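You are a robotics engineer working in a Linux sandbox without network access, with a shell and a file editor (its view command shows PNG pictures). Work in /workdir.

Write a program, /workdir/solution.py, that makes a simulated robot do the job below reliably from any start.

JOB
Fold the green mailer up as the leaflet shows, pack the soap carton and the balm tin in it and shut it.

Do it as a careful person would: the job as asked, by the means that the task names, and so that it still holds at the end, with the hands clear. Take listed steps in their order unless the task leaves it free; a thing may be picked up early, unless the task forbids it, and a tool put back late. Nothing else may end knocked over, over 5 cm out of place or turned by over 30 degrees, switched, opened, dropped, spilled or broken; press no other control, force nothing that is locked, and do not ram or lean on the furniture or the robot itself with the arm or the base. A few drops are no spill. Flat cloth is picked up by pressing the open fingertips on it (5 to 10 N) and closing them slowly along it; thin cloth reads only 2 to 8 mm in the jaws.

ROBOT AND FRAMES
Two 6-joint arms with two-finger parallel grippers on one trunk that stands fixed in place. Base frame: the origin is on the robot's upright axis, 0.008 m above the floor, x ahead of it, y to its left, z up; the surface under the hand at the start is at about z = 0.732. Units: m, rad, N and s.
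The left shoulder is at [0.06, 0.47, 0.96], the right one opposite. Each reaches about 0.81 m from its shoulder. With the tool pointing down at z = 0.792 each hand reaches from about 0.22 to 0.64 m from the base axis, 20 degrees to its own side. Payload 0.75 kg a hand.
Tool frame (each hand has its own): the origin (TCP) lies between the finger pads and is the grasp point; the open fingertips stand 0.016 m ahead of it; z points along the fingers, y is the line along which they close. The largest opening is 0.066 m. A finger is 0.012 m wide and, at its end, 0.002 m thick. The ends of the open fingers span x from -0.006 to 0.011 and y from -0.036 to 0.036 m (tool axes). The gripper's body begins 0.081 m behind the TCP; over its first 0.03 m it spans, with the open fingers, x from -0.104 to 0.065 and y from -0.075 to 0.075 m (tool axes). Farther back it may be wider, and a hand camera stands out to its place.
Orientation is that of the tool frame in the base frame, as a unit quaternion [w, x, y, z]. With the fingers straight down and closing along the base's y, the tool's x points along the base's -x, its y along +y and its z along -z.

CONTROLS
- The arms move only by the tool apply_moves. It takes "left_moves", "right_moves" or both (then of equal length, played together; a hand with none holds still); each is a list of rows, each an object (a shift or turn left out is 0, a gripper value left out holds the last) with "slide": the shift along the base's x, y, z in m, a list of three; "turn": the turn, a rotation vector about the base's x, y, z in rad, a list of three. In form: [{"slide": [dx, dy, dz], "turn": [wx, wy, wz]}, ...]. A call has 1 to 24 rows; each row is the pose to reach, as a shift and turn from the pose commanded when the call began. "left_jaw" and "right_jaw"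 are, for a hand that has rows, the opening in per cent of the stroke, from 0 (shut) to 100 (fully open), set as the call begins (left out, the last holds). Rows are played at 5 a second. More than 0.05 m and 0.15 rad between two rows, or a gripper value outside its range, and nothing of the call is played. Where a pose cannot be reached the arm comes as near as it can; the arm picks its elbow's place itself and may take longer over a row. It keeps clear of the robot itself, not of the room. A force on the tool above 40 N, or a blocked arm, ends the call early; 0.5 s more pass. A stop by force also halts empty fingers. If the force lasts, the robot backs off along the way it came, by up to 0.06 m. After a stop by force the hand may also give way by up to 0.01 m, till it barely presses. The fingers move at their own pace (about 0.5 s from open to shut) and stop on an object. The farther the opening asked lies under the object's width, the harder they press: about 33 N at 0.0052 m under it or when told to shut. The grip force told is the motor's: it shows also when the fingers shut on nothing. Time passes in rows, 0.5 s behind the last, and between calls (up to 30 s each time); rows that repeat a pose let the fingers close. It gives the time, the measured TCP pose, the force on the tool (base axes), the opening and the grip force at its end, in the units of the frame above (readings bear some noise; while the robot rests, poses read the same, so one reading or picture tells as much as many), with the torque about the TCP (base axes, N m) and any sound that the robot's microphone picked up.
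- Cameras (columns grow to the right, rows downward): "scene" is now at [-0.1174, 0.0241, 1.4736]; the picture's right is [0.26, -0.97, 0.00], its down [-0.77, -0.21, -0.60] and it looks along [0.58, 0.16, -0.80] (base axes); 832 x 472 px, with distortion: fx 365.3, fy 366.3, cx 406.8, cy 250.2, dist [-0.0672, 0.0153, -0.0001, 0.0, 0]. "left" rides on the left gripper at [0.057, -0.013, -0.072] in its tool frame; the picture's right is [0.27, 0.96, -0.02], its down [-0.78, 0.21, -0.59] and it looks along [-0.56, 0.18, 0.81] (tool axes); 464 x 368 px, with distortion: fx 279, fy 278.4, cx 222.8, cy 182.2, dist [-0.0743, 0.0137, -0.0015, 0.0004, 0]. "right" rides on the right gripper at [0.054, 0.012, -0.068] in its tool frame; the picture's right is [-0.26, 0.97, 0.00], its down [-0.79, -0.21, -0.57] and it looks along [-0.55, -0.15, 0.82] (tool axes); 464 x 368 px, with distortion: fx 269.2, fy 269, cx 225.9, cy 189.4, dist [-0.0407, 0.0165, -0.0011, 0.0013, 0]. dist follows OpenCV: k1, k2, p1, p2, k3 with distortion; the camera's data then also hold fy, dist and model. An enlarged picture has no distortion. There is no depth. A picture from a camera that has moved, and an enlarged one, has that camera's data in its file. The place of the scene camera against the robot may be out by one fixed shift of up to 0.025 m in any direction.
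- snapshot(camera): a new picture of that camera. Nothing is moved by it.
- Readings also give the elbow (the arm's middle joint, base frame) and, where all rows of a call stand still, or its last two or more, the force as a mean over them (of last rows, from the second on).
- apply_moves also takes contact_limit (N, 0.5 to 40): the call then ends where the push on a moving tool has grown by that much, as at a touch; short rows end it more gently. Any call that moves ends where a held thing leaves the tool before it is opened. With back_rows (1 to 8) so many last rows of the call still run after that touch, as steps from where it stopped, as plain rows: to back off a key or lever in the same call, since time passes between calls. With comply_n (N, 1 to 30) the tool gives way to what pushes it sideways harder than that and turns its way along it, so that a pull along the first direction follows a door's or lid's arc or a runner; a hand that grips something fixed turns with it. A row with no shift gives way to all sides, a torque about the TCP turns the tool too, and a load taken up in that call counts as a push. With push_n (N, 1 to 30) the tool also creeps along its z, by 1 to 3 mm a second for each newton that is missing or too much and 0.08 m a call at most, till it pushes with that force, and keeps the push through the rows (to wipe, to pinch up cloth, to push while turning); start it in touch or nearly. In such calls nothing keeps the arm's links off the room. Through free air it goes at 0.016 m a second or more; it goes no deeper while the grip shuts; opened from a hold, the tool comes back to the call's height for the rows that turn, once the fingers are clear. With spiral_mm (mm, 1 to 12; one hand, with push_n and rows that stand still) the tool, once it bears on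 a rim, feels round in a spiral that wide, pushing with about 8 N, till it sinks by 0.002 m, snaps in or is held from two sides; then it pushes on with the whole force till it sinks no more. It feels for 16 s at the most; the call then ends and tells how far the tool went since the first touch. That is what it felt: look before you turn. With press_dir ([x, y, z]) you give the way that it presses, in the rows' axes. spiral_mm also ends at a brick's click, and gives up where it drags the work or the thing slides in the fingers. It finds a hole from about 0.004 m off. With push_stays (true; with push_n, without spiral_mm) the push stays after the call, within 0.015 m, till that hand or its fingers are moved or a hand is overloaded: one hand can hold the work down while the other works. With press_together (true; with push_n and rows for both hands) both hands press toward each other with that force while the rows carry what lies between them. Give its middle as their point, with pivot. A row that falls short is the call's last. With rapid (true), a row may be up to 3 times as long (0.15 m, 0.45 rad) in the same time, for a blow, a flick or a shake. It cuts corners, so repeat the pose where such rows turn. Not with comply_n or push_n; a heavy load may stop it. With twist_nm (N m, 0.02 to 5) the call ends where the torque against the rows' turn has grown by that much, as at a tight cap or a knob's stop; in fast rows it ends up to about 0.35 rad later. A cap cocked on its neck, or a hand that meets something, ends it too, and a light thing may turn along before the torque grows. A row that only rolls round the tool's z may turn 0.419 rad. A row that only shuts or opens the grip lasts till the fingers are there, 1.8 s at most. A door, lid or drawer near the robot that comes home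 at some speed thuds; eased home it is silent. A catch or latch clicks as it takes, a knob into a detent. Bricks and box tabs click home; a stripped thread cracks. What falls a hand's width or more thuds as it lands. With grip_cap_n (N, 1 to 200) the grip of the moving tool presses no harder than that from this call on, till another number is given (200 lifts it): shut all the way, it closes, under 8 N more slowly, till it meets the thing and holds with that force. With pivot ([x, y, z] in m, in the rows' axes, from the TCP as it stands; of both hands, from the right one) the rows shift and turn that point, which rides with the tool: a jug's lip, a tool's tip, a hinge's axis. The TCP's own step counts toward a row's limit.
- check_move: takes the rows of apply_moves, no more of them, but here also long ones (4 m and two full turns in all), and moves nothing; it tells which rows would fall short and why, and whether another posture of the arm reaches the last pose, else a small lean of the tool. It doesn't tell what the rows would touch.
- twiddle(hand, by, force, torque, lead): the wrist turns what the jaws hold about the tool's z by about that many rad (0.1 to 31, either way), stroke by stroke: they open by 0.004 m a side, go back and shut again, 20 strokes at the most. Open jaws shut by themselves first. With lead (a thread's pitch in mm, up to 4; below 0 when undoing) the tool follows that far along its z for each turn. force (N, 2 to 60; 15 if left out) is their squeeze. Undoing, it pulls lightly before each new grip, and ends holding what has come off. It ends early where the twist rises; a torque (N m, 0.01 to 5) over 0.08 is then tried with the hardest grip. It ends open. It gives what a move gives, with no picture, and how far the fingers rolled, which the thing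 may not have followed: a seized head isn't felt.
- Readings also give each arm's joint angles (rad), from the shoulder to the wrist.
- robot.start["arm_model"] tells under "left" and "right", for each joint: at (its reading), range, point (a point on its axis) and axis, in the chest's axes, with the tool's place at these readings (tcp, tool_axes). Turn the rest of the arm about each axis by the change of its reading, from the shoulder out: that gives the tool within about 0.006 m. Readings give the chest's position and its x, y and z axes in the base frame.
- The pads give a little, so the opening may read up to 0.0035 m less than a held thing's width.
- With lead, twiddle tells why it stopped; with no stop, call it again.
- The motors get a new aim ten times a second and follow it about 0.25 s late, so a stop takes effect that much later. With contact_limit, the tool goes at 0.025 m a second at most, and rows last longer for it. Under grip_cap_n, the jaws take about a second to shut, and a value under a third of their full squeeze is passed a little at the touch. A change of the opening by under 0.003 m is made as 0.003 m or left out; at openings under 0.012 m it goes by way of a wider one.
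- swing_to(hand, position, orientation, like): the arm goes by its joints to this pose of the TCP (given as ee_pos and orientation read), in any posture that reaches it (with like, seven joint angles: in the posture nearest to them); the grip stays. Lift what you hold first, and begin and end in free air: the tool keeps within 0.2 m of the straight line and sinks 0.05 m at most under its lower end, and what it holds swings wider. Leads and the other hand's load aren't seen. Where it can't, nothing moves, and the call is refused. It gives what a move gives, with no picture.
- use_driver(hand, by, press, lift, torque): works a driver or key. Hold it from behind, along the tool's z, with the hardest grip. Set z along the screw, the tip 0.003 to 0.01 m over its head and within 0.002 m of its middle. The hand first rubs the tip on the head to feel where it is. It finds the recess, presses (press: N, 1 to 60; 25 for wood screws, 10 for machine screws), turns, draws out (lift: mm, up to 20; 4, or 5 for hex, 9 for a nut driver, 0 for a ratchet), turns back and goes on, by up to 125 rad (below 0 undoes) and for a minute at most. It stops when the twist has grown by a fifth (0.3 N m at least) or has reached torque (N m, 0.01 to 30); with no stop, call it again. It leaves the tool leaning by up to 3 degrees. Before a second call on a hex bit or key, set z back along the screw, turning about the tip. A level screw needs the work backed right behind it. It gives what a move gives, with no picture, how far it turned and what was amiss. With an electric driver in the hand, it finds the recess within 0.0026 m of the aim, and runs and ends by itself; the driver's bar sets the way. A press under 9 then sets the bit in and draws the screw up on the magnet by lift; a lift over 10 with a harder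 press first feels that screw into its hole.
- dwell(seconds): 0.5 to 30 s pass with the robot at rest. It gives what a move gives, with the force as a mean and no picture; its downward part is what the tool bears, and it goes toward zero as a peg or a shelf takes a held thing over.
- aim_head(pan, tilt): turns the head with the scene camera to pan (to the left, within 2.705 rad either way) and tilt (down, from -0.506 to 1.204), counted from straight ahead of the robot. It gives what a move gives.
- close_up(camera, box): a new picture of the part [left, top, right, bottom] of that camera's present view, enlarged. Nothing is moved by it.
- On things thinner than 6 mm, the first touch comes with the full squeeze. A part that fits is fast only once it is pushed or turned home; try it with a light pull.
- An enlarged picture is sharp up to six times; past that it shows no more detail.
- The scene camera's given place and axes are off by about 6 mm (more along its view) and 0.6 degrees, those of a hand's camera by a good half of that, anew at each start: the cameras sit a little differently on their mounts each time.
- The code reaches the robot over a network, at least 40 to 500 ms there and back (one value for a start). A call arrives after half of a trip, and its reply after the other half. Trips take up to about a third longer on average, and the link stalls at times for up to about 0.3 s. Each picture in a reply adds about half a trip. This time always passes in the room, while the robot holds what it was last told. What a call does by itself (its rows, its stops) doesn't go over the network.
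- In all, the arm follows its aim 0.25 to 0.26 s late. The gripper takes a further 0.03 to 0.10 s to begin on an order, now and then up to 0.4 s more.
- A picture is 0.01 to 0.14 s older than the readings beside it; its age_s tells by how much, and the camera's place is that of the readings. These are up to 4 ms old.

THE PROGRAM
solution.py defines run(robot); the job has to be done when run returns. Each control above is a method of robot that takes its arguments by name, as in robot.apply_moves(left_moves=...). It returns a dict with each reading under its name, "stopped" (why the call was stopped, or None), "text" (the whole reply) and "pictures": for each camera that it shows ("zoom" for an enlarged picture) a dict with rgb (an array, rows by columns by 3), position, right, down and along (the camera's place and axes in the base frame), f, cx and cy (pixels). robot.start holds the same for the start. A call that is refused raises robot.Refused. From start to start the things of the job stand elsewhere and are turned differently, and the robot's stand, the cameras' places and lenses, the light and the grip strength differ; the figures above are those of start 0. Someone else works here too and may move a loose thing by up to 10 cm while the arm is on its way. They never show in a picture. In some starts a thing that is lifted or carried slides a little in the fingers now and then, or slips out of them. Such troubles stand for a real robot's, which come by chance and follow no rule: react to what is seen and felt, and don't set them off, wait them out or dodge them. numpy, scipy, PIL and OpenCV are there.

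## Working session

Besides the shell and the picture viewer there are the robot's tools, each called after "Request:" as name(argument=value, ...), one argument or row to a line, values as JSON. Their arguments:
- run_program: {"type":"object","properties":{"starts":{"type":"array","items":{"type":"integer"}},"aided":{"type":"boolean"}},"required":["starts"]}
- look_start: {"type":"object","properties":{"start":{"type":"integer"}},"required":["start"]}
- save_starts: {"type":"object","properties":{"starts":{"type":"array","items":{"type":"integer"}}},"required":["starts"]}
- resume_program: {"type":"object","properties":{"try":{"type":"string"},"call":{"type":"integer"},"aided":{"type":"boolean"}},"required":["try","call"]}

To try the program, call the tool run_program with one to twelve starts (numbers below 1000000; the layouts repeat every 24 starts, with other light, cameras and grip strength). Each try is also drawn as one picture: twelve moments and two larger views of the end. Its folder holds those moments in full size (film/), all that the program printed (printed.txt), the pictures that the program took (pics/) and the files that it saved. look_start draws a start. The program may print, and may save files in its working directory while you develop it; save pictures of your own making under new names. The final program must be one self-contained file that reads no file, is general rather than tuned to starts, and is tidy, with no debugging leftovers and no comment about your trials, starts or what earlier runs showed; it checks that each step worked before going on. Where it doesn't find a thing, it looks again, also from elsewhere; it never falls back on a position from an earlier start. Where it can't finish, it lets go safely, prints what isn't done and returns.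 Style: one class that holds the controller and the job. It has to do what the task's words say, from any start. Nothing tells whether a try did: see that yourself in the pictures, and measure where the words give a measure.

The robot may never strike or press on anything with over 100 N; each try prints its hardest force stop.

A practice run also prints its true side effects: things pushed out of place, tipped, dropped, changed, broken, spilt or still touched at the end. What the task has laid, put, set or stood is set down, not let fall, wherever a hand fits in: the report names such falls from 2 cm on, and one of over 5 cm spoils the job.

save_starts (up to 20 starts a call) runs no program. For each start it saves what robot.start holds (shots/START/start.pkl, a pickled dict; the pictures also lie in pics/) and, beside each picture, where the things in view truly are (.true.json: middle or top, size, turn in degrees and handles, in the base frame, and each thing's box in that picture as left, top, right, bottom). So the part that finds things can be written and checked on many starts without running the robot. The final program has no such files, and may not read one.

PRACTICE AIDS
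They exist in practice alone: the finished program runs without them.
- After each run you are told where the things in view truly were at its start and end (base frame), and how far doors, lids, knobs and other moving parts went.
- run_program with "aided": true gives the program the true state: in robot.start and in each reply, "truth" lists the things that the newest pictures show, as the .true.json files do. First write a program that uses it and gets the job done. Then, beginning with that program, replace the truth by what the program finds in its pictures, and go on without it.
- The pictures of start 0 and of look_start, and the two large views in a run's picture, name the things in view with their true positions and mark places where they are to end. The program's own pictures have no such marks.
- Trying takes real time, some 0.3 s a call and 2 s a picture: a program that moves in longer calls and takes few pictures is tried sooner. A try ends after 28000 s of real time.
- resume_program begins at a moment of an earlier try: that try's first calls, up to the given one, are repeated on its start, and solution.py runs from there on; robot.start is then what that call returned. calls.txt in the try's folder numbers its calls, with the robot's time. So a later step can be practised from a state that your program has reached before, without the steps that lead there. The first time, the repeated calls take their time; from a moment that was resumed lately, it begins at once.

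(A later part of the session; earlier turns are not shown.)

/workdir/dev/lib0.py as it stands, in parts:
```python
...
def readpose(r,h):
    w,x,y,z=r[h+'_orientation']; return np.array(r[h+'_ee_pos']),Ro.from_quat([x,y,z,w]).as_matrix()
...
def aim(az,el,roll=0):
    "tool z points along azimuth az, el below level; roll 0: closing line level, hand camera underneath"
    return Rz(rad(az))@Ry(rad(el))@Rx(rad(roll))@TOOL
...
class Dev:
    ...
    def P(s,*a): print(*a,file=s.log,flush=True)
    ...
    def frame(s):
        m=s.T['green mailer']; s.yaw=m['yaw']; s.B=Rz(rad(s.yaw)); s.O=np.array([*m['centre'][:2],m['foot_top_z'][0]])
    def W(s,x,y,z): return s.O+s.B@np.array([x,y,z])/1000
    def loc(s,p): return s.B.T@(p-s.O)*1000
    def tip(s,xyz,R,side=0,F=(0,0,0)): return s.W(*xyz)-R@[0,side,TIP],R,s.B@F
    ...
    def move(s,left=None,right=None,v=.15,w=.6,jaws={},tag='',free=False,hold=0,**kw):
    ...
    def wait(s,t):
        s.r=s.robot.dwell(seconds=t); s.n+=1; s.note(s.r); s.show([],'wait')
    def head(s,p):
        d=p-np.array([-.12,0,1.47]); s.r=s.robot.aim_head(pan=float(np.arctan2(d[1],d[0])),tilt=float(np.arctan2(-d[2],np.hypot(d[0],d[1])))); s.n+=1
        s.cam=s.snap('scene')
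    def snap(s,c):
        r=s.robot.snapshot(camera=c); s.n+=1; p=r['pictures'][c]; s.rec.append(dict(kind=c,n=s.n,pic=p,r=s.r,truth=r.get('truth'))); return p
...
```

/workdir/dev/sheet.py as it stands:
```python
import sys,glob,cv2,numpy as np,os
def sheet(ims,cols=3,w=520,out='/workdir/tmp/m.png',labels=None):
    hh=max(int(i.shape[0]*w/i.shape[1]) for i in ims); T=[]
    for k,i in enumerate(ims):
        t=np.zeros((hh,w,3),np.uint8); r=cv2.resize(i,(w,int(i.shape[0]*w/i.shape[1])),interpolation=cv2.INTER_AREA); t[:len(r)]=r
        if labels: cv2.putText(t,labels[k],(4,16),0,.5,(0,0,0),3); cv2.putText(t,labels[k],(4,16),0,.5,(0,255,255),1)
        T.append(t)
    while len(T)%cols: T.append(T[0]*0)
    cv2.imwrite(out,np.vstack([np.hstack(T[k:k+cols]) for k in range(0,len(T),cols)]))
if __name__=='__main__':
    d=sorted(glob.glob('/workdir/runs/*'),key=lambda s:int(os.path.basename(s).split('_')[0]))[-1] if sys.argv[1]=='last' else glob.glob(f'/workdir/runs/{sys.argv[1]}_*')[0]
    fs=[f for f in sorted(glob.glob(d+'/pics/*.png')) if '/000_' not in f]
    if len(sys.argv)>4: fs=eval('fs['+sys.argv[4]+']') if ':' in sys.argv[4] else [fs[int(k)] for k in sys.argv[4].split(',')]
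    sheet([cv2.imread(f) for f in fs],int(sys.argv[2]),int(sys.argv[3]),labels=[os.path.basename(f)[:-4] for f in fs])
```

```bash
cd /workdir; cat $(ls -d runs/* | tail -1)/log.txt | cut -c1-200; python3 dev/sheet.py last 4 400 1:
```

```text
4  l -135,184,123 e-1,-1,-7 F3,15,-6 w66 r 95,185,99 e0,0,-1 F14,-12,1 w40 M0,0,1,0,0 
5  l -135,183,50 e-1,-2,1 F-3,-11,6 w66 r 95,182,19 e0,-3,-1 F-1,2,4 w40 M0,0,1,0,0 
6  l -135,187,34 e0,2,7 F-8,-19,17 w65 r 97,181,2 e2,-4,-1 F9,-8,18 w39 M0,0,1,0,0 
7  l -132,192,34 e-8,7,5 F-11,-14,14 w65 M0,0,1,0,0 
8  l -128,196,34 e-9,11,5 F-7,-13,10 w65 M0,0,1,0,0 
9  l -125,197,34 e-12,12,5 F-9,-10,12 w66 M0,0,1,0,0 
10  l -122,199,34 e-13,14,5 F-11,-12,12 w65 M0,0,1,0,0 
12  l -119,197,34 e-11,12,1 F-1,12,-6 w66 M0,0,1,0,0 
13  l -119,193,34 e-11,8,-3 F-1,13,-8 w66 M0,0,1,0,0 
14  l -104,182,39 e2,-3,-6 F3,7,-10 w66 M0,0,1,0,0 
15  l -98,183,56 e0,-2,-5 F0,0,-8 w66 M0,0,1,0,0 
16  l -89,184,68 e1,-1,-3 F0,2,-9 w66 M0,0,1,0,0 
18  l -138,186,71 e0,1,-3 F4,13,-9 w66 M0,0,1,0,0 
19  l -131,106,104 e0,0,0 F5,10,-5 w66 r 97,84,94 e0,0,0 F-12,10,-4 w40 M0,-2,1,-1,0  left hand out of reach, approached as far as the arm can: row 5 (row 5: joint 6 at its end (1 is at the shoulder);
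20  l -130,90,53 e0,0,0 F0,1,4 w66 r 95,84,25 e0,0,0 F-2,1,4 w40 M0,-2,1,-1,0  left hand out of reach, approached as far as the arm can: row 3 (row 3: joint 6 at its end (1 is at the shoulder); short 
21  l -128,84,16 e0,0,4 F-10,-11,15 w66 r 95,84,3 e0,0,0 F13,-9,18 w39 M-2,-1,1,-1,0 
22  l -128,83,16 e0,0,0 F-13,-19,16 w66 M0,0,1,0,0  left hand out of reach, approached as far as the arm can: row 2 (row 2: joint 6 at its end (1 is at the shoulder); short by 0.007 m and 0.017 rad)
23  l -126,85,16 e0,0,0 F0,-1,0 w66 M0,0,1,0,0  left hand out of reach, approached as far as the arm can: row 3 (row 3: joint 6 at its end (1 is at the shoulder); short by 0.006 m and 0.017 rad) stopp
24  l -121,86,16 e0,0,0 F-11,-9,11 w66 M0,0,1,0,0  left hand out of reach, approached as far as the arm can: row 4 (row 4: joint 6 at its end (1 is at the shoulder); short by 0.006 m and 0.017 rad)
25  l -120,87,17 e0,0,0 F-17,-14,19 w66 M0,0,1,0,0  left hand out of reach, approached as far as the arm can: row 2 (row 2: joint 6 at its end (1 is at the shoulder); short by 0.006 m and 0.017 rad)
27  l -118,88,17 e0,0,0 F-18,-11,19 w66 M0,0,1,0,0  left hand out of reach, approached as far as the arm can: row 2 (row 2: joint 6 at its end (1 is at the shoulder); short by 0.005 m and 0.017 rad)
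28  l -117,88,17 e0,0,0 F-17,-10,17 w66 M0,0,1,0,0  left hand out of reach, approached as far as the arm can: row 2 (row 2: joint 6 at its end (1 is at the shoulder); short by 0.006 m and 0.017 rad)
29  l -106,82,18 e0,0,0 F-5,-3,-1 w66 M8,0,1,2,0  left hand out of reach, approached as far as the arm can: row 2 (row 2: joint 6 at its end (1 is at the shoulder); short by 0.008 m and 0.017 rad)
30  l -103,81,19 e0,0,0 F-5,-1,-5 w66 M14,-3,1,3,0  left hand out of reach, approached as far as the arm can: row 2 (row 2: joint 6 at its end (1 is at the shoulder); short by 0.007 m and 0.017 rad)
31  l -94,79,23 e0,0,0 F1,1,-8 w66 M16,-3,1,4,0  left hand out of reach, approached as far as the arm can: row 2 (row 2: joint 6 at its end (1 is at the shoulder); short by 0.008 m and 0.017 rad)
33  l -112,87,28 e0,0,0 F7,9,-10 w66 M0,0,1,0,0  left hand out of reach, approached as far as the arm can: row 2 (row 2: joint 6 at its end (1 is at the shoulder); short by 0.01 m and 0.017 rad)
```

View /workdir/tmp/m.png

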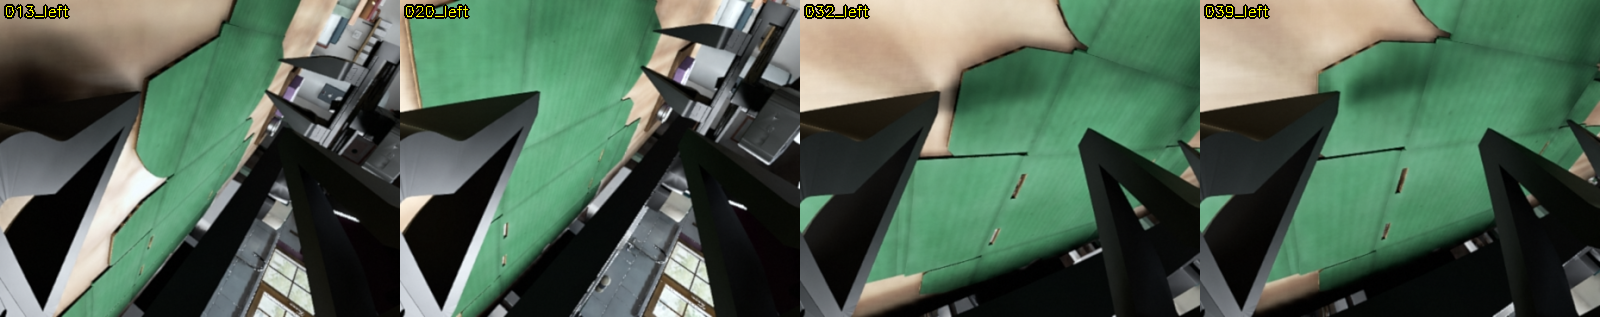

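```bash
cd /workdir; cat > dev/e4.py <<'E'
def tipat(d,h,side=0):
    p,R=readpose(d.r,h); return d.loc(p+R@[0,side,TIP])
def job(d):
    d.head(d.W(0,0,0))
    RR=aim(d.yaw+180,85,0)
    for name,y,hinge,edge,e in(('left back ear',84,-90,-144,78),('left lid wing',185,-82,-137,66)):
        d.frame()
        RL=aim(d.yaw,e,90); z0=0; L=lambda x,z,F=(0,0,0):d.tip((x,y,z+z0),RL,-.034,F)
        d.move(left=L(edge-12,100),right=d.tip((95,y,100),RR),jaws={'left':100,'right':60},free=True)
        d.move(left=L(edge-12,20),right=d.tip((95,y,20),RR),free=True)
        d.move(left=L(edge-12,-2),right=d.tip((95,y,3),RR,F=(0,0,-8)),v=.03)
        z0=tipat(d,'left',-.034)[2]; d.P('z0',z0)
        for dx in(-10,-6,-2,2,6,9):
            d.move(left=L(edge+dx,.3),v=.03); d.P('   ',tipat(d,'left',-.034).round(1))
        d.snap('left')
        for dx,z in((10,4),(11,10),(15,20),(22,28),(32,30)): d.move(left=L(edge+dx,z),v=.03)
        d.snap('left'); d.frame()
        if d.T.get('green mailer '+name,{'now':9})['now']<8 and d.r['clock']: d.move(left=L(edge,100)); continue
        arc=lambda a,r:L(hinge-r*np.cos(rad(a)),r*np.sin(rad(a))+2)
        d.move(left=[arc(30,40),arc(10,40)],hold=1)
        for a,back in((70,20),(90,30),(110,50),(110,50),(125,60),(140,70)):
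            d.move(left=[arc(b,40) for b in np.linspace(back,a,5)],v=.08,hold=1,tag=f'to{a}')
            if a==125: d.wait(10)
            d.move(left=[arc(b,40) for b in np.linspace(a,back,3)],v=.08,hold=1)
        d.wait(20)
        d.move(left=arc(60,100))
E
cat dev/lib0.py dev/e4.py > solution.py;  python3 dev/dry.py 11
```

```text
3 left {'roll': np.float64(3.050010202166416)}
37 left {'roll': np.float64(3.0621292232596917)}
38 left {'roll': np.float64(3.0914239898016764)}
39 left {'roll': np.float64(3.0834154520003065)}
40 left {'roll': np.float64(3.0703229384494737)}
41 left {'roll': np.float64(3.059081595565873)}
42 left {'roll': np.float64(3.0478581804078795)}
43 left {'roll': np.float64(3.0366950455632553)}
44 left {'roll': np.float64(3.02830080220235)}
46 left {'roll': np.float64(3.0195734965366086)}
47 left {'roll': np.float64(3.00752770808521)}
52 left {'roll': np.float64(3.0039919566915527)}
```

```bash
cd /workdir; sed -i 's/aim(d.yaw,e,90)/aim(d.yaw,e,-90)/; s/-\.034/.034/g' dev/e4.py; cat dev/lib0.py dev/e4.py > solution.py;  python3 dev/dry.py 11
```

```text
(no output)
```

Request:
run_program(
  starts=[11],
  aided=true,
)

```text
start 11: the program ran to its end; ended at 95 s after 51 calls; force stops 0; side effects: order box right dust is still touched; picture: runs/014_start11/film.png
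truly, at the start (base frame, m): green mailer middle [0.275, 0.033, 0.744], turned -94.0 degrees; soap carton middle [0.365, -0.319, 0.761], turned -160.0 degrees; green mailer inside top [0.279, 0.033, 0.746], turned -94.0 degrees; balm tin middle [0.283, -0.321, 0.761], turned -10.0 degrees; green mailer back wall middle [0.363, 0.027, 0.744], turned to -0.0 degrees (shut 90.0, open 0.0); green mailer right outer wall middle [0.265, -0.091, 0.744], turned to -0.0 degrees (shut 90.0, open 0.0); green mailer right back ear middle [0.352, -0.088, 0.744], turned to 0.0 degrees (shut 90.0, open 0.0); green mailer front wall middle [0.187, 0.04, 0.744], turned to 0.0 degrees (shut 90.0, open 0.0); green mailer right wall top middle [0.262, -0.126, 0.744], turned to 0.0 degrees (shut 90.0, open 0.0); green mailer left outer wall middle [0.284, 0.158, 0.744], turned to -0.0 degrees (shut 90.0, open 0.0); green mailer right inner wall middle [0.26, -0.16, 0.744], turned to 0.0 degrees (shut 90.0, open 0.0); green mailer lid middle [0.449, 0.02, 0.744], turned to -0.0 degrees (shut 90.0, open 0.0); green mailer left back ear middle [0.37, 0.141, 0.744], turned to 0.0 degrees (shut 90.0, open 0.0); green mailer right lid wing middle [0.441, -0.085, 0.744], turned to 0.0 degrees (shut 90.0, open 0.0); green mailer left front ear middle [0.197, 0.154, 0.744], turned to -0.0 degrees (shut 90.0, open 0.0); green mailer left wall top middle [0.287, 0.193, 0.744], turned to 0.0 degrees (shut 90.0, open 0.0)
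truly, at the end (base frame, m): green mailer middle [0.294, 0.04, 0.744], turned -100.0 degrees; soap carton middle [0.365, -0.319, 0.761], turned -160.0 degrees; green mailer inside top [0.298, 0.039, 0.746], turned -100.0 degrees; balm tin middle [0.283, -0.321, 0.761], turned -10.0 degrees; green mailer right lid wing middle [0.448, -0.094, 0.744], turned to 0.0 degrees (shut 90.0, open 0.0); green mailer right back ear middle [0.36, -0.088, 0.745], turned to 1.3 degrees (shut 90.0, open 0.0); green mailer lid middle [0.466, 0.01, 0.744], turned to -0.0 degrees (shut 90.0, open 0.0); green mailer left lid wing middle [0.485, 0.114, 0.746], turned to 3.0 degrees (shut 90.0, open 0.0); green mailer tuck flap middle [0.548, -0.004, 0.744], turned to 0.1 degrees (shut 90.0, open 0.0); green mailer left back ear middle [0.397, 0.123, 0.767], turned to 66.6 degrees (shut 90.0, open 0.0); green mailer back wall middle [0.381, 0.025, 0.744], turned to -0.0 degrees (shut 90.0, open 0.0); green mailer right outer wall middle [0.273, -0.083, 0.745], turned to 0.7 degrees (shut 90.0, open 0.0); green mailer right wall top middle [0.267, -0.117, 0.745], turned to 0.0 degrees (shut 90.0, open 0.0); green mailer right inner wall middle [0.261, -0.151, 0.745], turned to 0.0 degrees (shut 90.0, open 0.0); green mailer left outer wall middle [0.316, 0.163, 0.744], turned to -0.0 degrees (shut 90.0, open 0.0); green mailer left wall top middle [0.322, 0.198, 0.744], turned to -0.0 degrees (shut 90.0, open 0.0)
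truly, parts that move: green mailer back wall turns from 90 (shut) to 0 (open) degrees: -0 at the start, -0 to -0 on the way, -0 at the end; green mailer right outer wall turns from 90 (shut) to 0 (open) degrees: -0 at the start, -0 to 2.2 on the way, 0.7 at the end; green mailer right back ear turns from 90 (shut) to 0 (open) degrees: 0 at the start, 0 to 2.2 on the way, 1.3 at the end; green mailer front wall turns from 90 (shut) to 0 (open) degrees: 0 at the start, 0 to 0 on the way, 0 at the end; green mailer right wall top turns from 90 (shut) to 0 (open) degrees: 0 at the start, 0 to 0 on the way, 0 at the end; green mailer left outer wall turns from 90 (shut) to 0 (open) degrees: -0 at the start, -0 to -0 on the way, -0 at the end; green mailer right inner wall turns from 90 (shut) to 0 (open) degrees: 0 at the start, 0 to 0 on the way, 0 at the end; green mailer lid turns from 90 (shut) to 0 (open) degrees: -0 at the start, -0 to -0 on the way, -0 at the end
```

```bash
cd /workdir; cat $(ls -d runs/* | tail -1)/log.txt | cut -c1-160 | sed 's/w66 //'
```

```text
3  l -122,83,104 e1,-1,-3 F9,12,-3 r 94,84,100 e-1,0,0 F11,-7,2 w40 M0,0,1,0,0 
4  l -123,83,26 e0,-1,-1 F2,3,5 r 94,85,19 e-1,1,-1 F-1,2,5 w40 M0,0,1,0,0 
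5  l -123,83,8 e0,-1,3 F1,0,13 r 98,81,2 e3,-3,-1 F2,0,19 w39 M-1,0,1,0,0 
z0 0.43501016128155706
6  l -121,85,9 e-1,1,1 F-3,-4,-4 M-1,0,1,0,0 
    [-154.7   84.6    1.7]
7  l -118,86,8 e-2,2,0 F-7,-10,7 M-1,0,1,0,0 
    [-151.5   85.8    0.6]
8  l -117,86,7 e-4,2,0 F-11,-11,7 M-1,0,1,0,0 
    [-150.4   86.1    0.4]
9  l -112,88,8 e-4,4,0 F-9,-9,7 M-1,0,1,0,0 
    [-145.6   87.7    0.5]
10  l -111,88,8 e-6,4,0 F-10,-9,6 M-1,0,1,0,0 
    [-144.    88.3    0.8]
11  l -110,89,8 e-9,5,0 F-14,-11,10 M-1,0,1,-1,0 
    [-143.8   88.5    0.7]
13  l -111,89,8 e-10,5,-4 F-5,-1,-7 M-1,0,1,-1,0 
14  l -110,89,12 e-10,5,-6 F-5,0,-9 M-1,0,1,0,0 LbE=5
15  l -108,88,21 e-13,4,-6 F-6,-1,-8 M-1,0,1,0,0 LbE=16
16  l -106,90,29 e-17,6,-7 F-7,2,-5 M-1,1,1,-1,0 LbE=25
17  l -103,94,33 e-24,10,-4 F-22,-12,8 M-2,3,1,-1,0 LbE=30
19  l -109,91,12 e-13,6,-4 F-5,2,6 M0,1,1,-1,0 LbE=5
20 to70 l -96,97,42 e-26,13,-5 F-19,-12,9 M-1,4,1,-2,0 LbE=42
21  l -107,95,22 e-13,11,-1 F-4,4,7 M0,4,1,-2,0 LbE=16
22 to90 l -62,98,61 e-5,14,12 F-7,-2,14 M-2,7,1,-3,0 LbE=85
23  l -103,95,31 e-12,10,1 F-4,4,8 M1,5,1,-1,0 LbE=26
24 to110 l -41,90,51 e2,6,4 F0,1,4 M1,5,1,-2,0 LbE=112
25  l -83,84,36 e-1,-1,-4 F10,13,-6 M1,5,1,-2,0 LbE=56
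26 to110 l -46,87,48 e-3,2,1 F-12,-11,4 M1,5,1,-2,0 LbE=107
27  l -85,85,37 e-3,1,-3 F10,12,-6 M1,5,1,-2,0 LbE=58
28 to125 l -40,96,49 e-7,11,7 F-20,-14,12 M-1,6,1,-2,0 LbE=113
29 wait M-1,6,1,-2,0 LbE=113
30  l -77,84,40 e0,-1,-4 F10,12,-6 M-1,6,1,-2,0 LbE=66
31 to140 l -38,103,49 e-12,18,14 F-26,-15,20 M-1,12,1,-4,0 LbE=114
32  l -72,86,43 e-1,2,-4 F11,12,-6 M-1,12,1,-3,0 LbE=69
33 wait M-1,12,1,-3,0 LbE=69
34  l -108,85,93 e-1,0,-3 F8,11,-5 M-1,12,1,-3,0 LbE=67
35  l -120,186,114 e-2,1,0 F-5,-15,0 r 98,184,100 e3,-1,0 F13,-12,0 w40 M0,0,1,0,0 LbE=67
36  l -118,185,32 e0,0,-2 F0,1,4 r 96,186,19 e1,1,-1 F-2,1,3 w40 M0,0,1,0,0 LbE=67
37  l -119,185,16 e-1,0,4 F-3,-6,11 r 98,184,3 e3,-1,0 F8,-5,19 w39 M0,0,1,0,0 LbE=67
z0 1.676478800279213
38  l -115,185,18 e1,0,2 F-2,-5,-4 M0,0,1,0,0 LbE=67
    [-146.1  184.9    3.6]
39  l -111,184,19 e1,-1,3 F-4,-11,5 M0,0,1,0,0 LbE=67
    [-141.6  183.7    4.5]
40  l -107,184,18 e1,-1,2 F-6,-15,4 M0,0,1,0,0 LbE=67
    [-138.4  184.4    3.7]
41  l -105,185,17 e-1,0,2 F-9,-15,4 M0,0,1,0,0 LbE=67
    [-136.   185.6    3.6]
42  l -105,187,16 e-5,2,0 F-9,-17,5 M0,0,1,0,0 LbE=67
    [-135.7  187.4    1.9]
43  l -105,188,15 e-8,3,-1 F-11,-18,6 M-1,0,1,0,0 LbE=67
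    [-135.8  188.1    1.5]
45  l -105,190,18 e-9,5,-1 F-7,-9,-4 M-2,1,2,-1,0 LLidG=2 LbE=67
46  l -105,190,19 e-10,5,-6 F-1,5,-8 M-2,1,2,-1,0 LLidG=3 LbE=67
47  l -104,190,27 e-13,5,-8 F-4,-1,-8 M-2,1,4,-1,2 LLidG=6 LbE=67 RLidG=2 RbE=2 RoW=2
48  l -104,191,34 e-20,6,-10 F-5,0,-9 M-2,1,5,-1,2 LLidG=10 LbE=67 RLidG=2 RbE=2 RoW=2
49  l -80,187,43 e-6,2,-2 F-5,-12,1 M-6,3,1,-2,0 LLidG=3 LbE=67 RbE=1
51  l -106,187,113 e0,0,-2 F0,2,-7 M0,0,1,0,0 LLidG=3 LbE=67 RbE=1
```

```bash
cd /workdir; ls; ls dev runs shots; cat dev/lib0.py
```

```text
dev
pics
runs
shots
solution.py
start0
tmp
dev:
dry.py
e1.py
e2.py
e3.py
e4.py
flat.py
lib0.py
plot.py
sheet.py

runs:
002_start0
004_start11
005_start11
006_start1
007_start1
008_start1
009_start1
010_start1
011_start1
012_start1
013_start11
014_start11

shots:
0
1
10
11
12
13
2
3
4
5
6
7
8
9
import numpy as np, time, os, pickle, cv2
from scipy.spatial.transform import Rotation as Ro
UP=np.array([0,0,1.]); rad=np.radians
SH={'left':np.array([.06,.47,.96]),'right':np.array([.06,-.47,.96])}
L1=np.hypot(.05955,.3);A1=np.arctan2(.05955,.3);L2=.3;L3=.1998;TIP=.016
def rot(v): return Ro.from_rotvec(v).as_matrix()
def Rx(a): return rot([a,0,0])
def Ry(a): return rot([0,a,0])
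def Rz(a): return rot([0,0,a])
def unit(v): v=np.array(v,float); return v/np.linalg.norm(v)
TOOL=np.array([[0,0,1.],[0,1,0],[-1,0,0]])
def fk(h,q):
    R=Rz(q[0])@Ry(q[1]); p=SH[h]+R@[.05955,0,.3]
    R=R@Ry(q[2]-np.pi/2); p=p+R@[L2,0,0]
    R=R@Rx(q[3])@Ry(q[4])@Rx(q[5])
    return p+R@[L3,0,0],R@TOOL
def ik(h,p,R,like=None):
    w=p-R[:,2]*L3-SH[h]; q0=np.arctan2(w[1],w[0]); r=np.hypot(w[0],w[1]); d=np.linalg.norm(w)
    a=np.arccos(np.clip((L1*L1+d*d-L2*L2)/(2*L1*d),-1,1)); b=np.arccos(np.clip((d*d-L1*L1-L2*L2)/(2*L1*L2),-1,1))
    q1=np.pi/2-np.arctan2(w[2],r)-a-A1; q2=b+A1
    M=(Rz(q0)@Ry(q1+q2-np.pi/2)).T@R@TOOL.T
    q4=np.arccos(np.clip(M[0,0],-1,1)); q3=np.arctan2(M[1,0],-M[2,0]); q5=np.arctan2(M[0,1],M[0,2])
    return np.array([q0,q1,q2,q3,q4,q5])
def joints(r,h):
    q=np.array(r[h+'_joint angles'])[[0,1,3,4,5,6]]
    return q*([-1,1,1,-1,1,-1] if h=='left' else 1)
def readpose(r,h):
    w,x,y,z=r[h+'_orientation']; return np.array(r[h+'_ee_pos']),Ro.from_quat([x,y,z,w]).as_matrix()
def jac(h,q):
    p,R=fk(h,q); J=np.zeros((6,6))
    for i in range(6):
        d=q.copy(); d[i]+=1e-5; p2,R2=fk(h,d); J[:3,i]=(p2-p)/1e-5; J[3:,i]=Ro.from_matrix(R2@R.T).as_rotvec()/1e-5
    return J
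def aim(az,el,roll=0):
    "tool z points along azimuth az, el below level; roll 0: closing line level, hand camera underneath"
    return Rz(rad(az))@Ry(rad(el))@Rx(rad(roll))@TOOL
def proj(p,P):
    d=np.asarray(P)-p['position']; z=d@p['along']; x=d@p['right']/z; y=d@p['down']/z
    if 'dist' in p:
        k1,k2,p1,p2,k3=p['dist']; r=x*x+y*y; s=1+k1*r+k2*r*r
        x,y=x*s+2*p1*x*y+p2*(r+2*x*x),y*s+p1*(r+2*y*y)+2*p2*x*y
    return np.stack([p['f']*x+p['cx'],p.get('fy',p['f'])*y+p['cy']],-1)
SHORT={'left':'L','right':'R','front':'f','back':'b','wall':'W','ear':'E','outer':'o','inner':'i','top':'t','lid':'Lid','wing':'G','tuck':'Tuck','flap':''}
DEAD=np.array([2,11,7.5,2.5,3.6,3.5])/1e3;SAG=np.array([0,30,36,38,20,0])/1e3;KP=np.array([200,265,227,78,78,10.])
class Dev:
    def __init__(s,robot):
        s.robot=robot; s.r=robot.start; s.log=open('log.txt','w'); s.rec=[]; s.n=0
        if 'left_ee_pos' not in s.r: s.r=robot.dwell(seconds=.5); s.n+=1
        s.cmd={h:readpose(s.r,h) for h in SH}; s.T={}; s.note(s.r)
        s.want={h:(*s.cmd[h],np.zeros(3)) for h in SH}; s.q={h:joints(s.r,h) for h in SH}; s.sg={h:np.zeros(6) for h in SH}; s.bias={h:np.zeros(3) for h in SH}
        s.cmd={h:s.order(h,*s.want[h]) for h in SH}
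        if s.r['clock']==0: s.cmd={h:(s.cmd[h][0],aim(0,90)) for h in SH}
        s.cam=robot.start['pictures'].get('scene')
    def P(s,*a): print(*a,file=s.log,flush=True)
    def note(s,r):
        s.cur={}
        for t in r.get('truth',[]):
            s.T[t['name']]=t
            if 'now' in t: s.cur[''.join(SHORT[w] for w in t['name'].split()[2:])]=t['now']
    def frame(s):
        m=s.T['green mailer']; s.yaw=m['yaw']; s.B=Rz(rad(s.yaw)); s.O=np.array([*m['centre'][:2],m['foot_top_z'][0]])
    def W(s,x,y,z): return s.O+s.B@np.array([x,y,z])/1000
    def loc(s,p): return s.B.T@(p-s.O)*1000
    def tip(s,xyz,R,side=0,F=(0,0,0)): return s.W(*xyz)-R@[0,side,TIP],R,s.B@F
    def show(s,hs,tag=''):
        r=s.r; t=f'{s.n} {tag} '; f=lambda v:','.join('%d'%round(x) for x in v)
        for h in hs:
            p,R=readpose(r,h); c,C=s.want[h][:2]; a=s.loc(p+R[:,2]*TIP)
            t+=f"{h[0]} {f(a)} e{f(a-s.loc(c+C[:,2]*TIP))} F{f(s.B.T@r[h+'_contact_force'])} w{r[h+'_gripper_width']*1000:.0f} "
        m=s.T['green mailer']
        t+=f"M{f(s.loc(np.array(m['centre'])))},{m['yaw']-s.yaw:.0f},{m['tilt']} "+' '.join(f'{k}={v:.0f}' for k,v in sorted(s.cur.items()) if abs(v)>=1)
        s.P(t,*[l[:150] for l in r['text'].split('\n') if any(w in l for w in('sound','stopped','short','heard','click'))])
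    def order(s,h,p,R,F):
        q=ik(h,p,R); s.sg[h]=np.clip(s.sg[h]+(q-s.q[h])/.002,-1,1); s.q[h]=q; J=jac(h,q)
        p,R=fk(h,q+DEAD*s.sg[h]+SAG*J[2]+J[:3].T@F/KP); return p+s.bias[h],R
    def move(s,left=None,right=None,v=.15,w=.6,jaws={},tag='',free=False,hold=0,**kw):
        ways={h:[(*t,np.zeros(3))[:3] for t in (x if isinstance(x,list) else [x])] for h,x in(('left',left),('right',right)) if x is not None}
        rows={h:[] for h in ways}; at=s.want
        for k in range(max(map(len,ways.values()))+hold):
            to={h:x[min(k,len(x)-1)] for h,x in ways.items()}
            rv={h:Ro.from_matrix(to[h][1]@at[h][1].T).as_rotvec() for h in to}
            n=max(1,*[int(np.ceil(max(np.linalg.norm(to[h][0]-at[h][0])/v,np.linalg.norm(rv[h])/w,np.linalg.norm(to[h][2]-at[h][2])/30)*5)) for h in to])
            for h in to:
                for i in range(1,n+1): rows[h].append(s.order(h,at[h][0]+(to[h][0]-at[h][0])*i/n,rot(rv[h]*i/n)@at[h][1],at[h][2]+(to[h][2]-at[h][2])*i/n))
                at[h]=to[h]
        N=len(next(iter(rows.values())))
        for a in range(0,N,24):
            args=dict(kw)
            for h in rows:
                p0,R0=s.cmd[h]
                args[h+'_moves']=[{'slide':(p-p0).tolist(),'turn':Ro.from_matrix(R@R0.T).as_rotvec().tolist()} for p,R in rows[h][a:a+24]]
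                s.cmd[h]=rows[h][a:a+24][-1]
                if h in jaws: args[h+'_jaw']=jaws[h]
            s.r=s.robot.apply_moves(**args); s.n+=1; s.note(s.r)
            s.rec.append(dict(kind='move',n=s.n,cmd=dict(s.cmd),want=dict(s.want),bias=dict(s.bias),sg=dict(s.sg),rows={h:rows[h][a:a+24] for h in rows},r=s.r))
            if s.r['stopped'] or 'out of reach' in s.r['text']:
                for h in rows:
                    s.want[h]=(*readpose(s.r,h),np.zeros(3)); s.q[h]=joints(s.r,h); s.cmd[h]=s.order(h,*s.want[h])
                free=False; break
        if free:
            for h in rows: s.bias[h]=s.bias[h]+(at[h][0]-readpose(s.r,h)[0])*.6
        s.show(rows,tag); return s.r
    def wait(s,t):
        s.r=s.robot.dwell(seconds=t); s.n+=1; s.note(s.r); s.show([],'wait')
    def head(s,p):
        d=p-np.array([-.12,0,1.47]); s.r=s.robot.aim_head(pan=float(np.arctan2(d[1],d[0])),tilt=float(np.arctan2(-d[2],np.hypot(d[0],d[1])))); s.n+=1
        s.cam=s.snap('scene')
    def snap(s,c):
        r=s.robot.snapshot(camera=c); s.n+=1; p=r['pictures'][c]; s.rec.append(dict(kind=c,n=s.n,pic=p,r=s.r,truth=r.get('truth'))); return p
    def zoom(s,p,size=.3):
        if s.cam is None: s.cam=s.snap('scene')
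        u,v=proj(s.cam,p); k=s.cam['f']*size/2/np.linalg.norm(p-s.cam['position'])
        r=s.robot.close_up(camera='scene',box=[int(u-k),int(v-k*.7),int(u+k),int(v+k*.7)]); s.n+=1
        p=r['pictures']['zoom']; s.rec.append(dict(kind='zoom',n=s.n,pic=p,r=s.r,truth=r.get('truth'))); return p
    def save(s): pickle.dump(s.rec,open('rec.pkl','wb'))
def run(robot):
    d=Dev(robot); d.frame()
    try: job(d)
    finally: d.save()
```

```bash
cd /workdir; cat dev/e4.py; cat dev/dry.py; cat dev/sheet.py; cat dev/flat.py; cat shots/0/pics/000_scene.true.json | head -c 6000
```

```text
def tipat(d,h,side=0):
    p,R=readpose(d.r,h); return d.loc(p+R@[0,side,TIP])
def job(d):
    d.head(d.W(0,0,0))
    RR=aim(d.yaw+180,85,0)
    for name,y,hinge,edge,e in(('left back ear',84,-90,-144,78),('left lid wing',185,-82,-137,66)):
        d.frame()
        RL=aim(d.yaw,e,-90); z0=0; L=lambda x,z,F=(0,0,0):d.tip((x,y,z+z0),RL,.034,F)
        d.move(left=L(edge-12,100),right=d.tip((95,y,100),RR),jaws={'left':100,'right':60},free=True)
        d.move(left=L(edge-12,20),right=d.tip((95,y,20),RR),free=True)
        d.move(left=L(edge-12,-2),right=d.tip((95,y,3),RR,F=(0,0,-8)),v=.03)
        z0=tipat(d,'left',.034)[2]; d.P('z0',z0)
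        for dx in(-10,-6,-2,2,6,9):
            d.move(left=L(edge+dx,.3),v=.03); d.P('   ',tipat(d,'left',.034).round(1))
        d.snap('left')
        for dx,z in((10,4),(11,10),(15,20),(22,28),(32,30)): d.move(left=L(edge+dx,z),v=.03)
        d.snap('left'); d.frame()
        if d.T.get('green mailer '+name,{'now':9})['now']<8 and d.r['clock']: d.move(left=L(edge,100)); continue
        arc=lambda a,r:L(hinge-r*np.cos(rad(a)),r*np.sin(rad(a))+2)
        d.move(left=[arc(30,40),arc(10,40)],hold=1)
        for a,back in((70,20),(90,30),(110,50),(110,50),(125,60),(140,70)):
            d.move(left=[arc(b,40) for b in np.linspace(back,a,5)],v=.08,hold=1,tag=f'to{a}')
            if a==125: d.wait(10)
            d.move(left=[arc(b,40) for b in np.linspace(a,back,3)],v=.08,hold=1)
        d.wait(20)
        d.move(left=arc(60,100))
"kinematic dry run: python3 dev/dry.py START"
import sys,json,glob; sys.path.insert(0,'/workdir/dev'); sys.path.insert(0,'/workdir')
from lib0 import *
import itertools
BOX=np.array([c for b in(((-25,20),(-75,75),(90,115)),((-108,-62),(-23,23),(115,160)),((45,65),(-22,22),(88,108)),((-35,25),(-35,35),(113,240))) for c in itertools.product(*b)])/1000*[1,1,-1]+[0,0,TIP]
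class Dry:
    def __init__(s,i):
        s.start=pickle.load(open(f'/workdir/shots/{i}/start.pkl','rb')); s.start['truth']=json.load(open(f'/workdir/shots/{i}/pics/000_scene.true.json'))['things']
        s.r=dict(s.start); s.c={h:readpose(s.r,h) for h in SH}; s.n=0
        for h in SH: s.c[h][0][2]+=.007
    def apply_moves(s,**k):
        s.n+=1
        for h in SH:
            p0,R0=s.c[h]; w={}
            for row in k.get(h+'_moves',[]):
                p,R=s.c[h]=p0+row['slide'],rot(row['turn'])@R0; q=ik(h,p,R); P=BOX@R.T+p
                if q[1]>1.21 or q[2]<.25: w['reach']=q[1]
                if q[4]<.2 or q[4]>2.15: w['wrist']=q[4]
                if abs(q[5])>3: w['roll']=q[5]
                if np.any((P[:,0]<.18)&(P[:,2]<.845)): w['deck']=1
            if w: print(s.n,h,w)
            p,R=s.c[h]; s.r[h+'_ee_pos']=list(p-[0,0,.007]); s.r[h+'_orientation']=np.roll(Ro.from_matrix(R).as_quat(),1)
        return dict(s.r)
    def __getattr__(s,n):
        def f(**k): s.n+=1; return dict(s.r,pictures=dict(s.start['pictures'],zoom=s.start['pictures']['scene']))
        return f
os.chdir('/workdir/tmp'); import solution; solution.run(Dry(int(sys.argv[1])))
import sys,glob,cv2,numpy as np,os
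def sheet(ims,cols=3,w=520,out='/workdir/tmp/m.png',labels=None):
    hh=max(int(i.shape[0]*w/i.shape[1]) for i in ims); T=[]
    for k,i in enumerate(ims):
        t=np.zeros((hh,w,3),np.uint8); r=cv2.resize(i,(w,int(i.shape[0]*w/i.shape[1])),interpolation=cv2.INTER_AREA); t[:len(r)]=r
        if labels: cv2.putText(t,labels[k],(4,16),0,.5,(0,0,0),3); cv2.putText(t,labels[k],(4,16),0,.5,(0,255,255),1)
        T.append(t)
    while len(T)%cols: T.append(T[0]*0)
    cv2.imwrite(out,np.vstack([np.hstack(T[k:k+cols]) for k in range(0,len(T),cols)]))
if __name__=='__main__':
    d=sorted(glob.glob('/workdir/runs/*'),key=lambda s:int(os.path.basename(s).split('_')[0]))[-1] if sys.argv[1]=='last' else glob.glob(f'/workdir/runs/{sys.argv[1]}_*')[0]
    fs=[f for f in sorted(glob.glob(d+'/pics/*.png')) if '/000_' not in f]
    if len(sys.argv)>4: fs=eval('fs['+sys.argv[4]+']') if ':' in sys.argv[4] else [fs[int(k)] for k in sys.argv[4].split(',')]
    sheet([cv2.imread(f) for f in fs],int(sys.argv[2]),int(sys.argv[3]),labels=[os.path.basename(f)[:-4] for f in fs])
from lib0 import *
from scipy.optimize import least_squares
from scipy import ndimage as ni
HALF=[(0,-109),(5.5,-110.5),(9.5,-114.5),(11,-120),(91.5,-120),(91.5,-117.3),(119,-115.5),(143.8,-101.5),(143.8,-63.5),(139,-58.5),(158,-58.2),(158,-54),(163,-54),(225.7,-51),(225.7,51),(163,54),(158,54),(158,58.2),(139,58.5),(143.8,63.5),(143.8,101.5),(119,115.5),(91.3,117.3),(91.3,119.8),(83.3,119.8),(83.3,122.2),(91,124),(104,130),(116,140),(127,153.5),(137,168),(137,203.5),(83.3,222),(83.3,229.5),(78,229.5),(78,262),(76,271),(71,279),(63,284),(54,286),(0,286)]
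OUT=np.array(HALF+[(-x,y) for x,y in HALF[::-1][1:-1]],float)
K=2;m=np.zeros((700*K,700*K),np.uint8);cv2.fillPoly(m,[np.round((OUT+350)*K*16).astype(np.int32)],1,shift=4)
SDF=(ni.distance_transform_edt(1-m)-ni.distance_transform_edt(m))/K+.25
def sdf(P): return ni.map_coordinates(SDF,[(P[:,1]+350)*K,(P[:,0]+350)*K],order=1,mode='nearest')
def rays(p,uv):
    Km=np.array([[p['f'],0,p['cx']],[0,p.get('fy',p['f']),p['cy']],[0,0,1]])
    xy=cv2.undistortPoints(np.array(uv,float).reshape(-1,1,2),Km,np.array(p.get('dist',np.zeros(5)),float))[:,0]
    return xy[:,:1]*p['right']+xy[:,1:]*p['down']+p['along']
def edges(p):
    im=cv2.GaussianBlur(p['rgb'].astype(np.float32),(0,0),1.); g=(im[...,1]-im[...,0])/(im[...,1]+im[...,0]+20); 
    green=(g>.09)&(im[...,1]>im[...,2]); dark=im.max(2)<55
    dark=ni.binary_dilation(ni.binary_opening(dark,iterations=3),iterations=6)
    lab,n=ni.label(green); sz=np.bincount(lab.ravel()); sz[0]=0; green=sz[lab]>max(1500,sz.max()*.25)
    cs,_=cv2.findContours(green.astype(np.uint8),cv2.RETR_EXTERNAL,cv2.CHAIN_APPROX_NONE)
    if not cs: return np.zeros((0,2))
    uv=np.vstack([c[:,0] for c in cs]); H,W=g.shape
    return uv[(uv[:,0]>2)&(uv[:,1]>2)&(uv[:,0]<W-3)&(uv[:,1]<H-3)&~dark[uv[:,1],uv[:,0]]]
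{"time_s": 0.0, "things": [{"name": "green mailer", "centre": [0.363, 0.258, 0.734], "size": [0.186, 0.113, 0.003], "yaw": -64.0, "tilt": 0, "foot_top_z": [0.732, 0.735], "box": [324, 229, 407, 279]}, {"name": "soap carton", "centre": [0.342, -0.065, 0.75], "size": [0.078, 0.05, 0.019], "yaw": 96.0, "tilt": 0, "foot_top_z": [0.74, 0.759], "box": [481, 273, 518, 300]}, {"name": "green mailer inside", "top": [0.367, 0.26, 0.735], "size": [0.142, 0.086], "yaw": -64.0}, {"name": "balm tin", "centre": [0.441, -0.099, 0.749], "size": [0.05, 0.05, 0.019], "yaw": 28.0, "tilt": 0, "foot_top_z": [0.74, 0.759], "box": [507, 244, 530, 265]}, {"name": "green mailer left back ear", "centre": [0.392, 0.399, 0.734], "handles": [[0.38, 0.415, 0.734]], "moves": "turns", "axis": [0.9, 0.43, 0.0], "pivot": [0.404, 0.377, 0.734], "now": 0.0, "shut_open": [90.0, 0.0], "box": [304, 221, 326, 241]}, {"name": "green mailer left lid wing", "centre": [0.475, 0.428, 0.734], "handles": [[0.476, 0.454, 0.734]], "moves": "turns", "axis": [0.9, 0.43, 0.0], "pivot": [0.484, 0.406, 0.734], "now": 0.0, "shut_open": [90.0, 0.0], "box": [305, 193, 328, 220]}, {"name": "green mailer left outer wall", "centre": [0.309, 0.371, 0.734], "moves": "turns", "axis": [0.9, 0.43, 0.0], "pivot": [0.323, 0.342, 0.734], "now": -0.0, "shut_open": [90.0, 0.0], "box": [298, 239, 327, 283]}, {"name": "green mailer left wall top", "centre": [0.294, 0.402, 0.734], "moves": "turns", "axis": [0.9, 0.43, 0.0], "pivot": [0.296, 0.399, 0.734], "now": 0.0, "shut_open": [90.0, 0.0], "box": [296, 244, 299, 282]}, {"name": "green mailer left inner wall", "centre": [0.279, 0.433, 0.734], "handles": [[0.269, 0.454, 0.734]], "moves": "turns", "axis": [0.9, 0.43, 0.0], "pivot": [0.293, 0.405, 0.734], "now": 0.0, "shut_open": [90.0, 0.0], "box":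 [268, 245, 296, 284]}, {"name": "green mailer back wall", "centre": [0.443, 0.296, 0.734], "moves": "turns", "axis": [0.43, -0.9, 0.0], "pivot": [0.414, 0.282, 0.734], "now": -0.0, "shut_open": [90.0, 0.0], "box": [324, 211, 398, 239]}, {"name": "green mailer lid", "centre": [0.521, 0.333, 0.734], "moves": "turns", "axis": [0.43, -0.9, 0.0], "pivot": [0.471, 0.309, 0.734], "now": -0.0, "shut_open": [90.0, 0.0], "box": [325, 183, 390, 220]}, {"name": "green mailer left front ear", "centre": [0.235, 0.324, 0.734], "handles": [[0.23, 0.343, 0.734]], "moves": "turns", "axis": [0.9, 0.43, 0.0], "pivot": [0.244, 0.301, 0.734], "now": -0.0, "shut_open": [90.0, 0.0], "box": [305, 278, 330, 298]}, {"name": "order board", "centre": [0.377, -0.089, 0.736], "size": [0.116, 0.202, 0.008], "yaw": -105.0, "tilt": 0, "foot_top_z": [0.732, 0.74], "box": [469, 239, 548, 327]}, {"name": "green mailer tuck flap", "centre": [0.595, 0.369, 0.734], "handles": [[0.613, 0.378, 0.734]], "moves": "turns", "axis": [0.43, -0.9, 0.0], "pivot": [0.57, 0.357, 0.734], "now": -0.0, "shut_open": [90.0, 0.0], "box": [326, 171, 382, 190]}, {"name": "green mailer front wall", "centre": [0.284, 0.22, 0.734], "moves": "turns", "axis": [-0.43, 0.9, 0.0], "pivot": [0.312, 0.234, 0.734], "now": 0.0, "shut_open": [90.0, 0.0], "box": [328, 266, 411, 300]}, {"name": "green mailer right back ear", "centre": [0.491, 0.192, 0.734], "handles": [[0.496, 0.172, 0.734]], "moves": "turns", "axis": [-0.9, -0.43, 0.0], "pivot": [0.482, 0.215, 0.734], "now": 0.0, "shut_open": [90.0, 0.0], "box": [394, 211, 417, 229]}]}
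```

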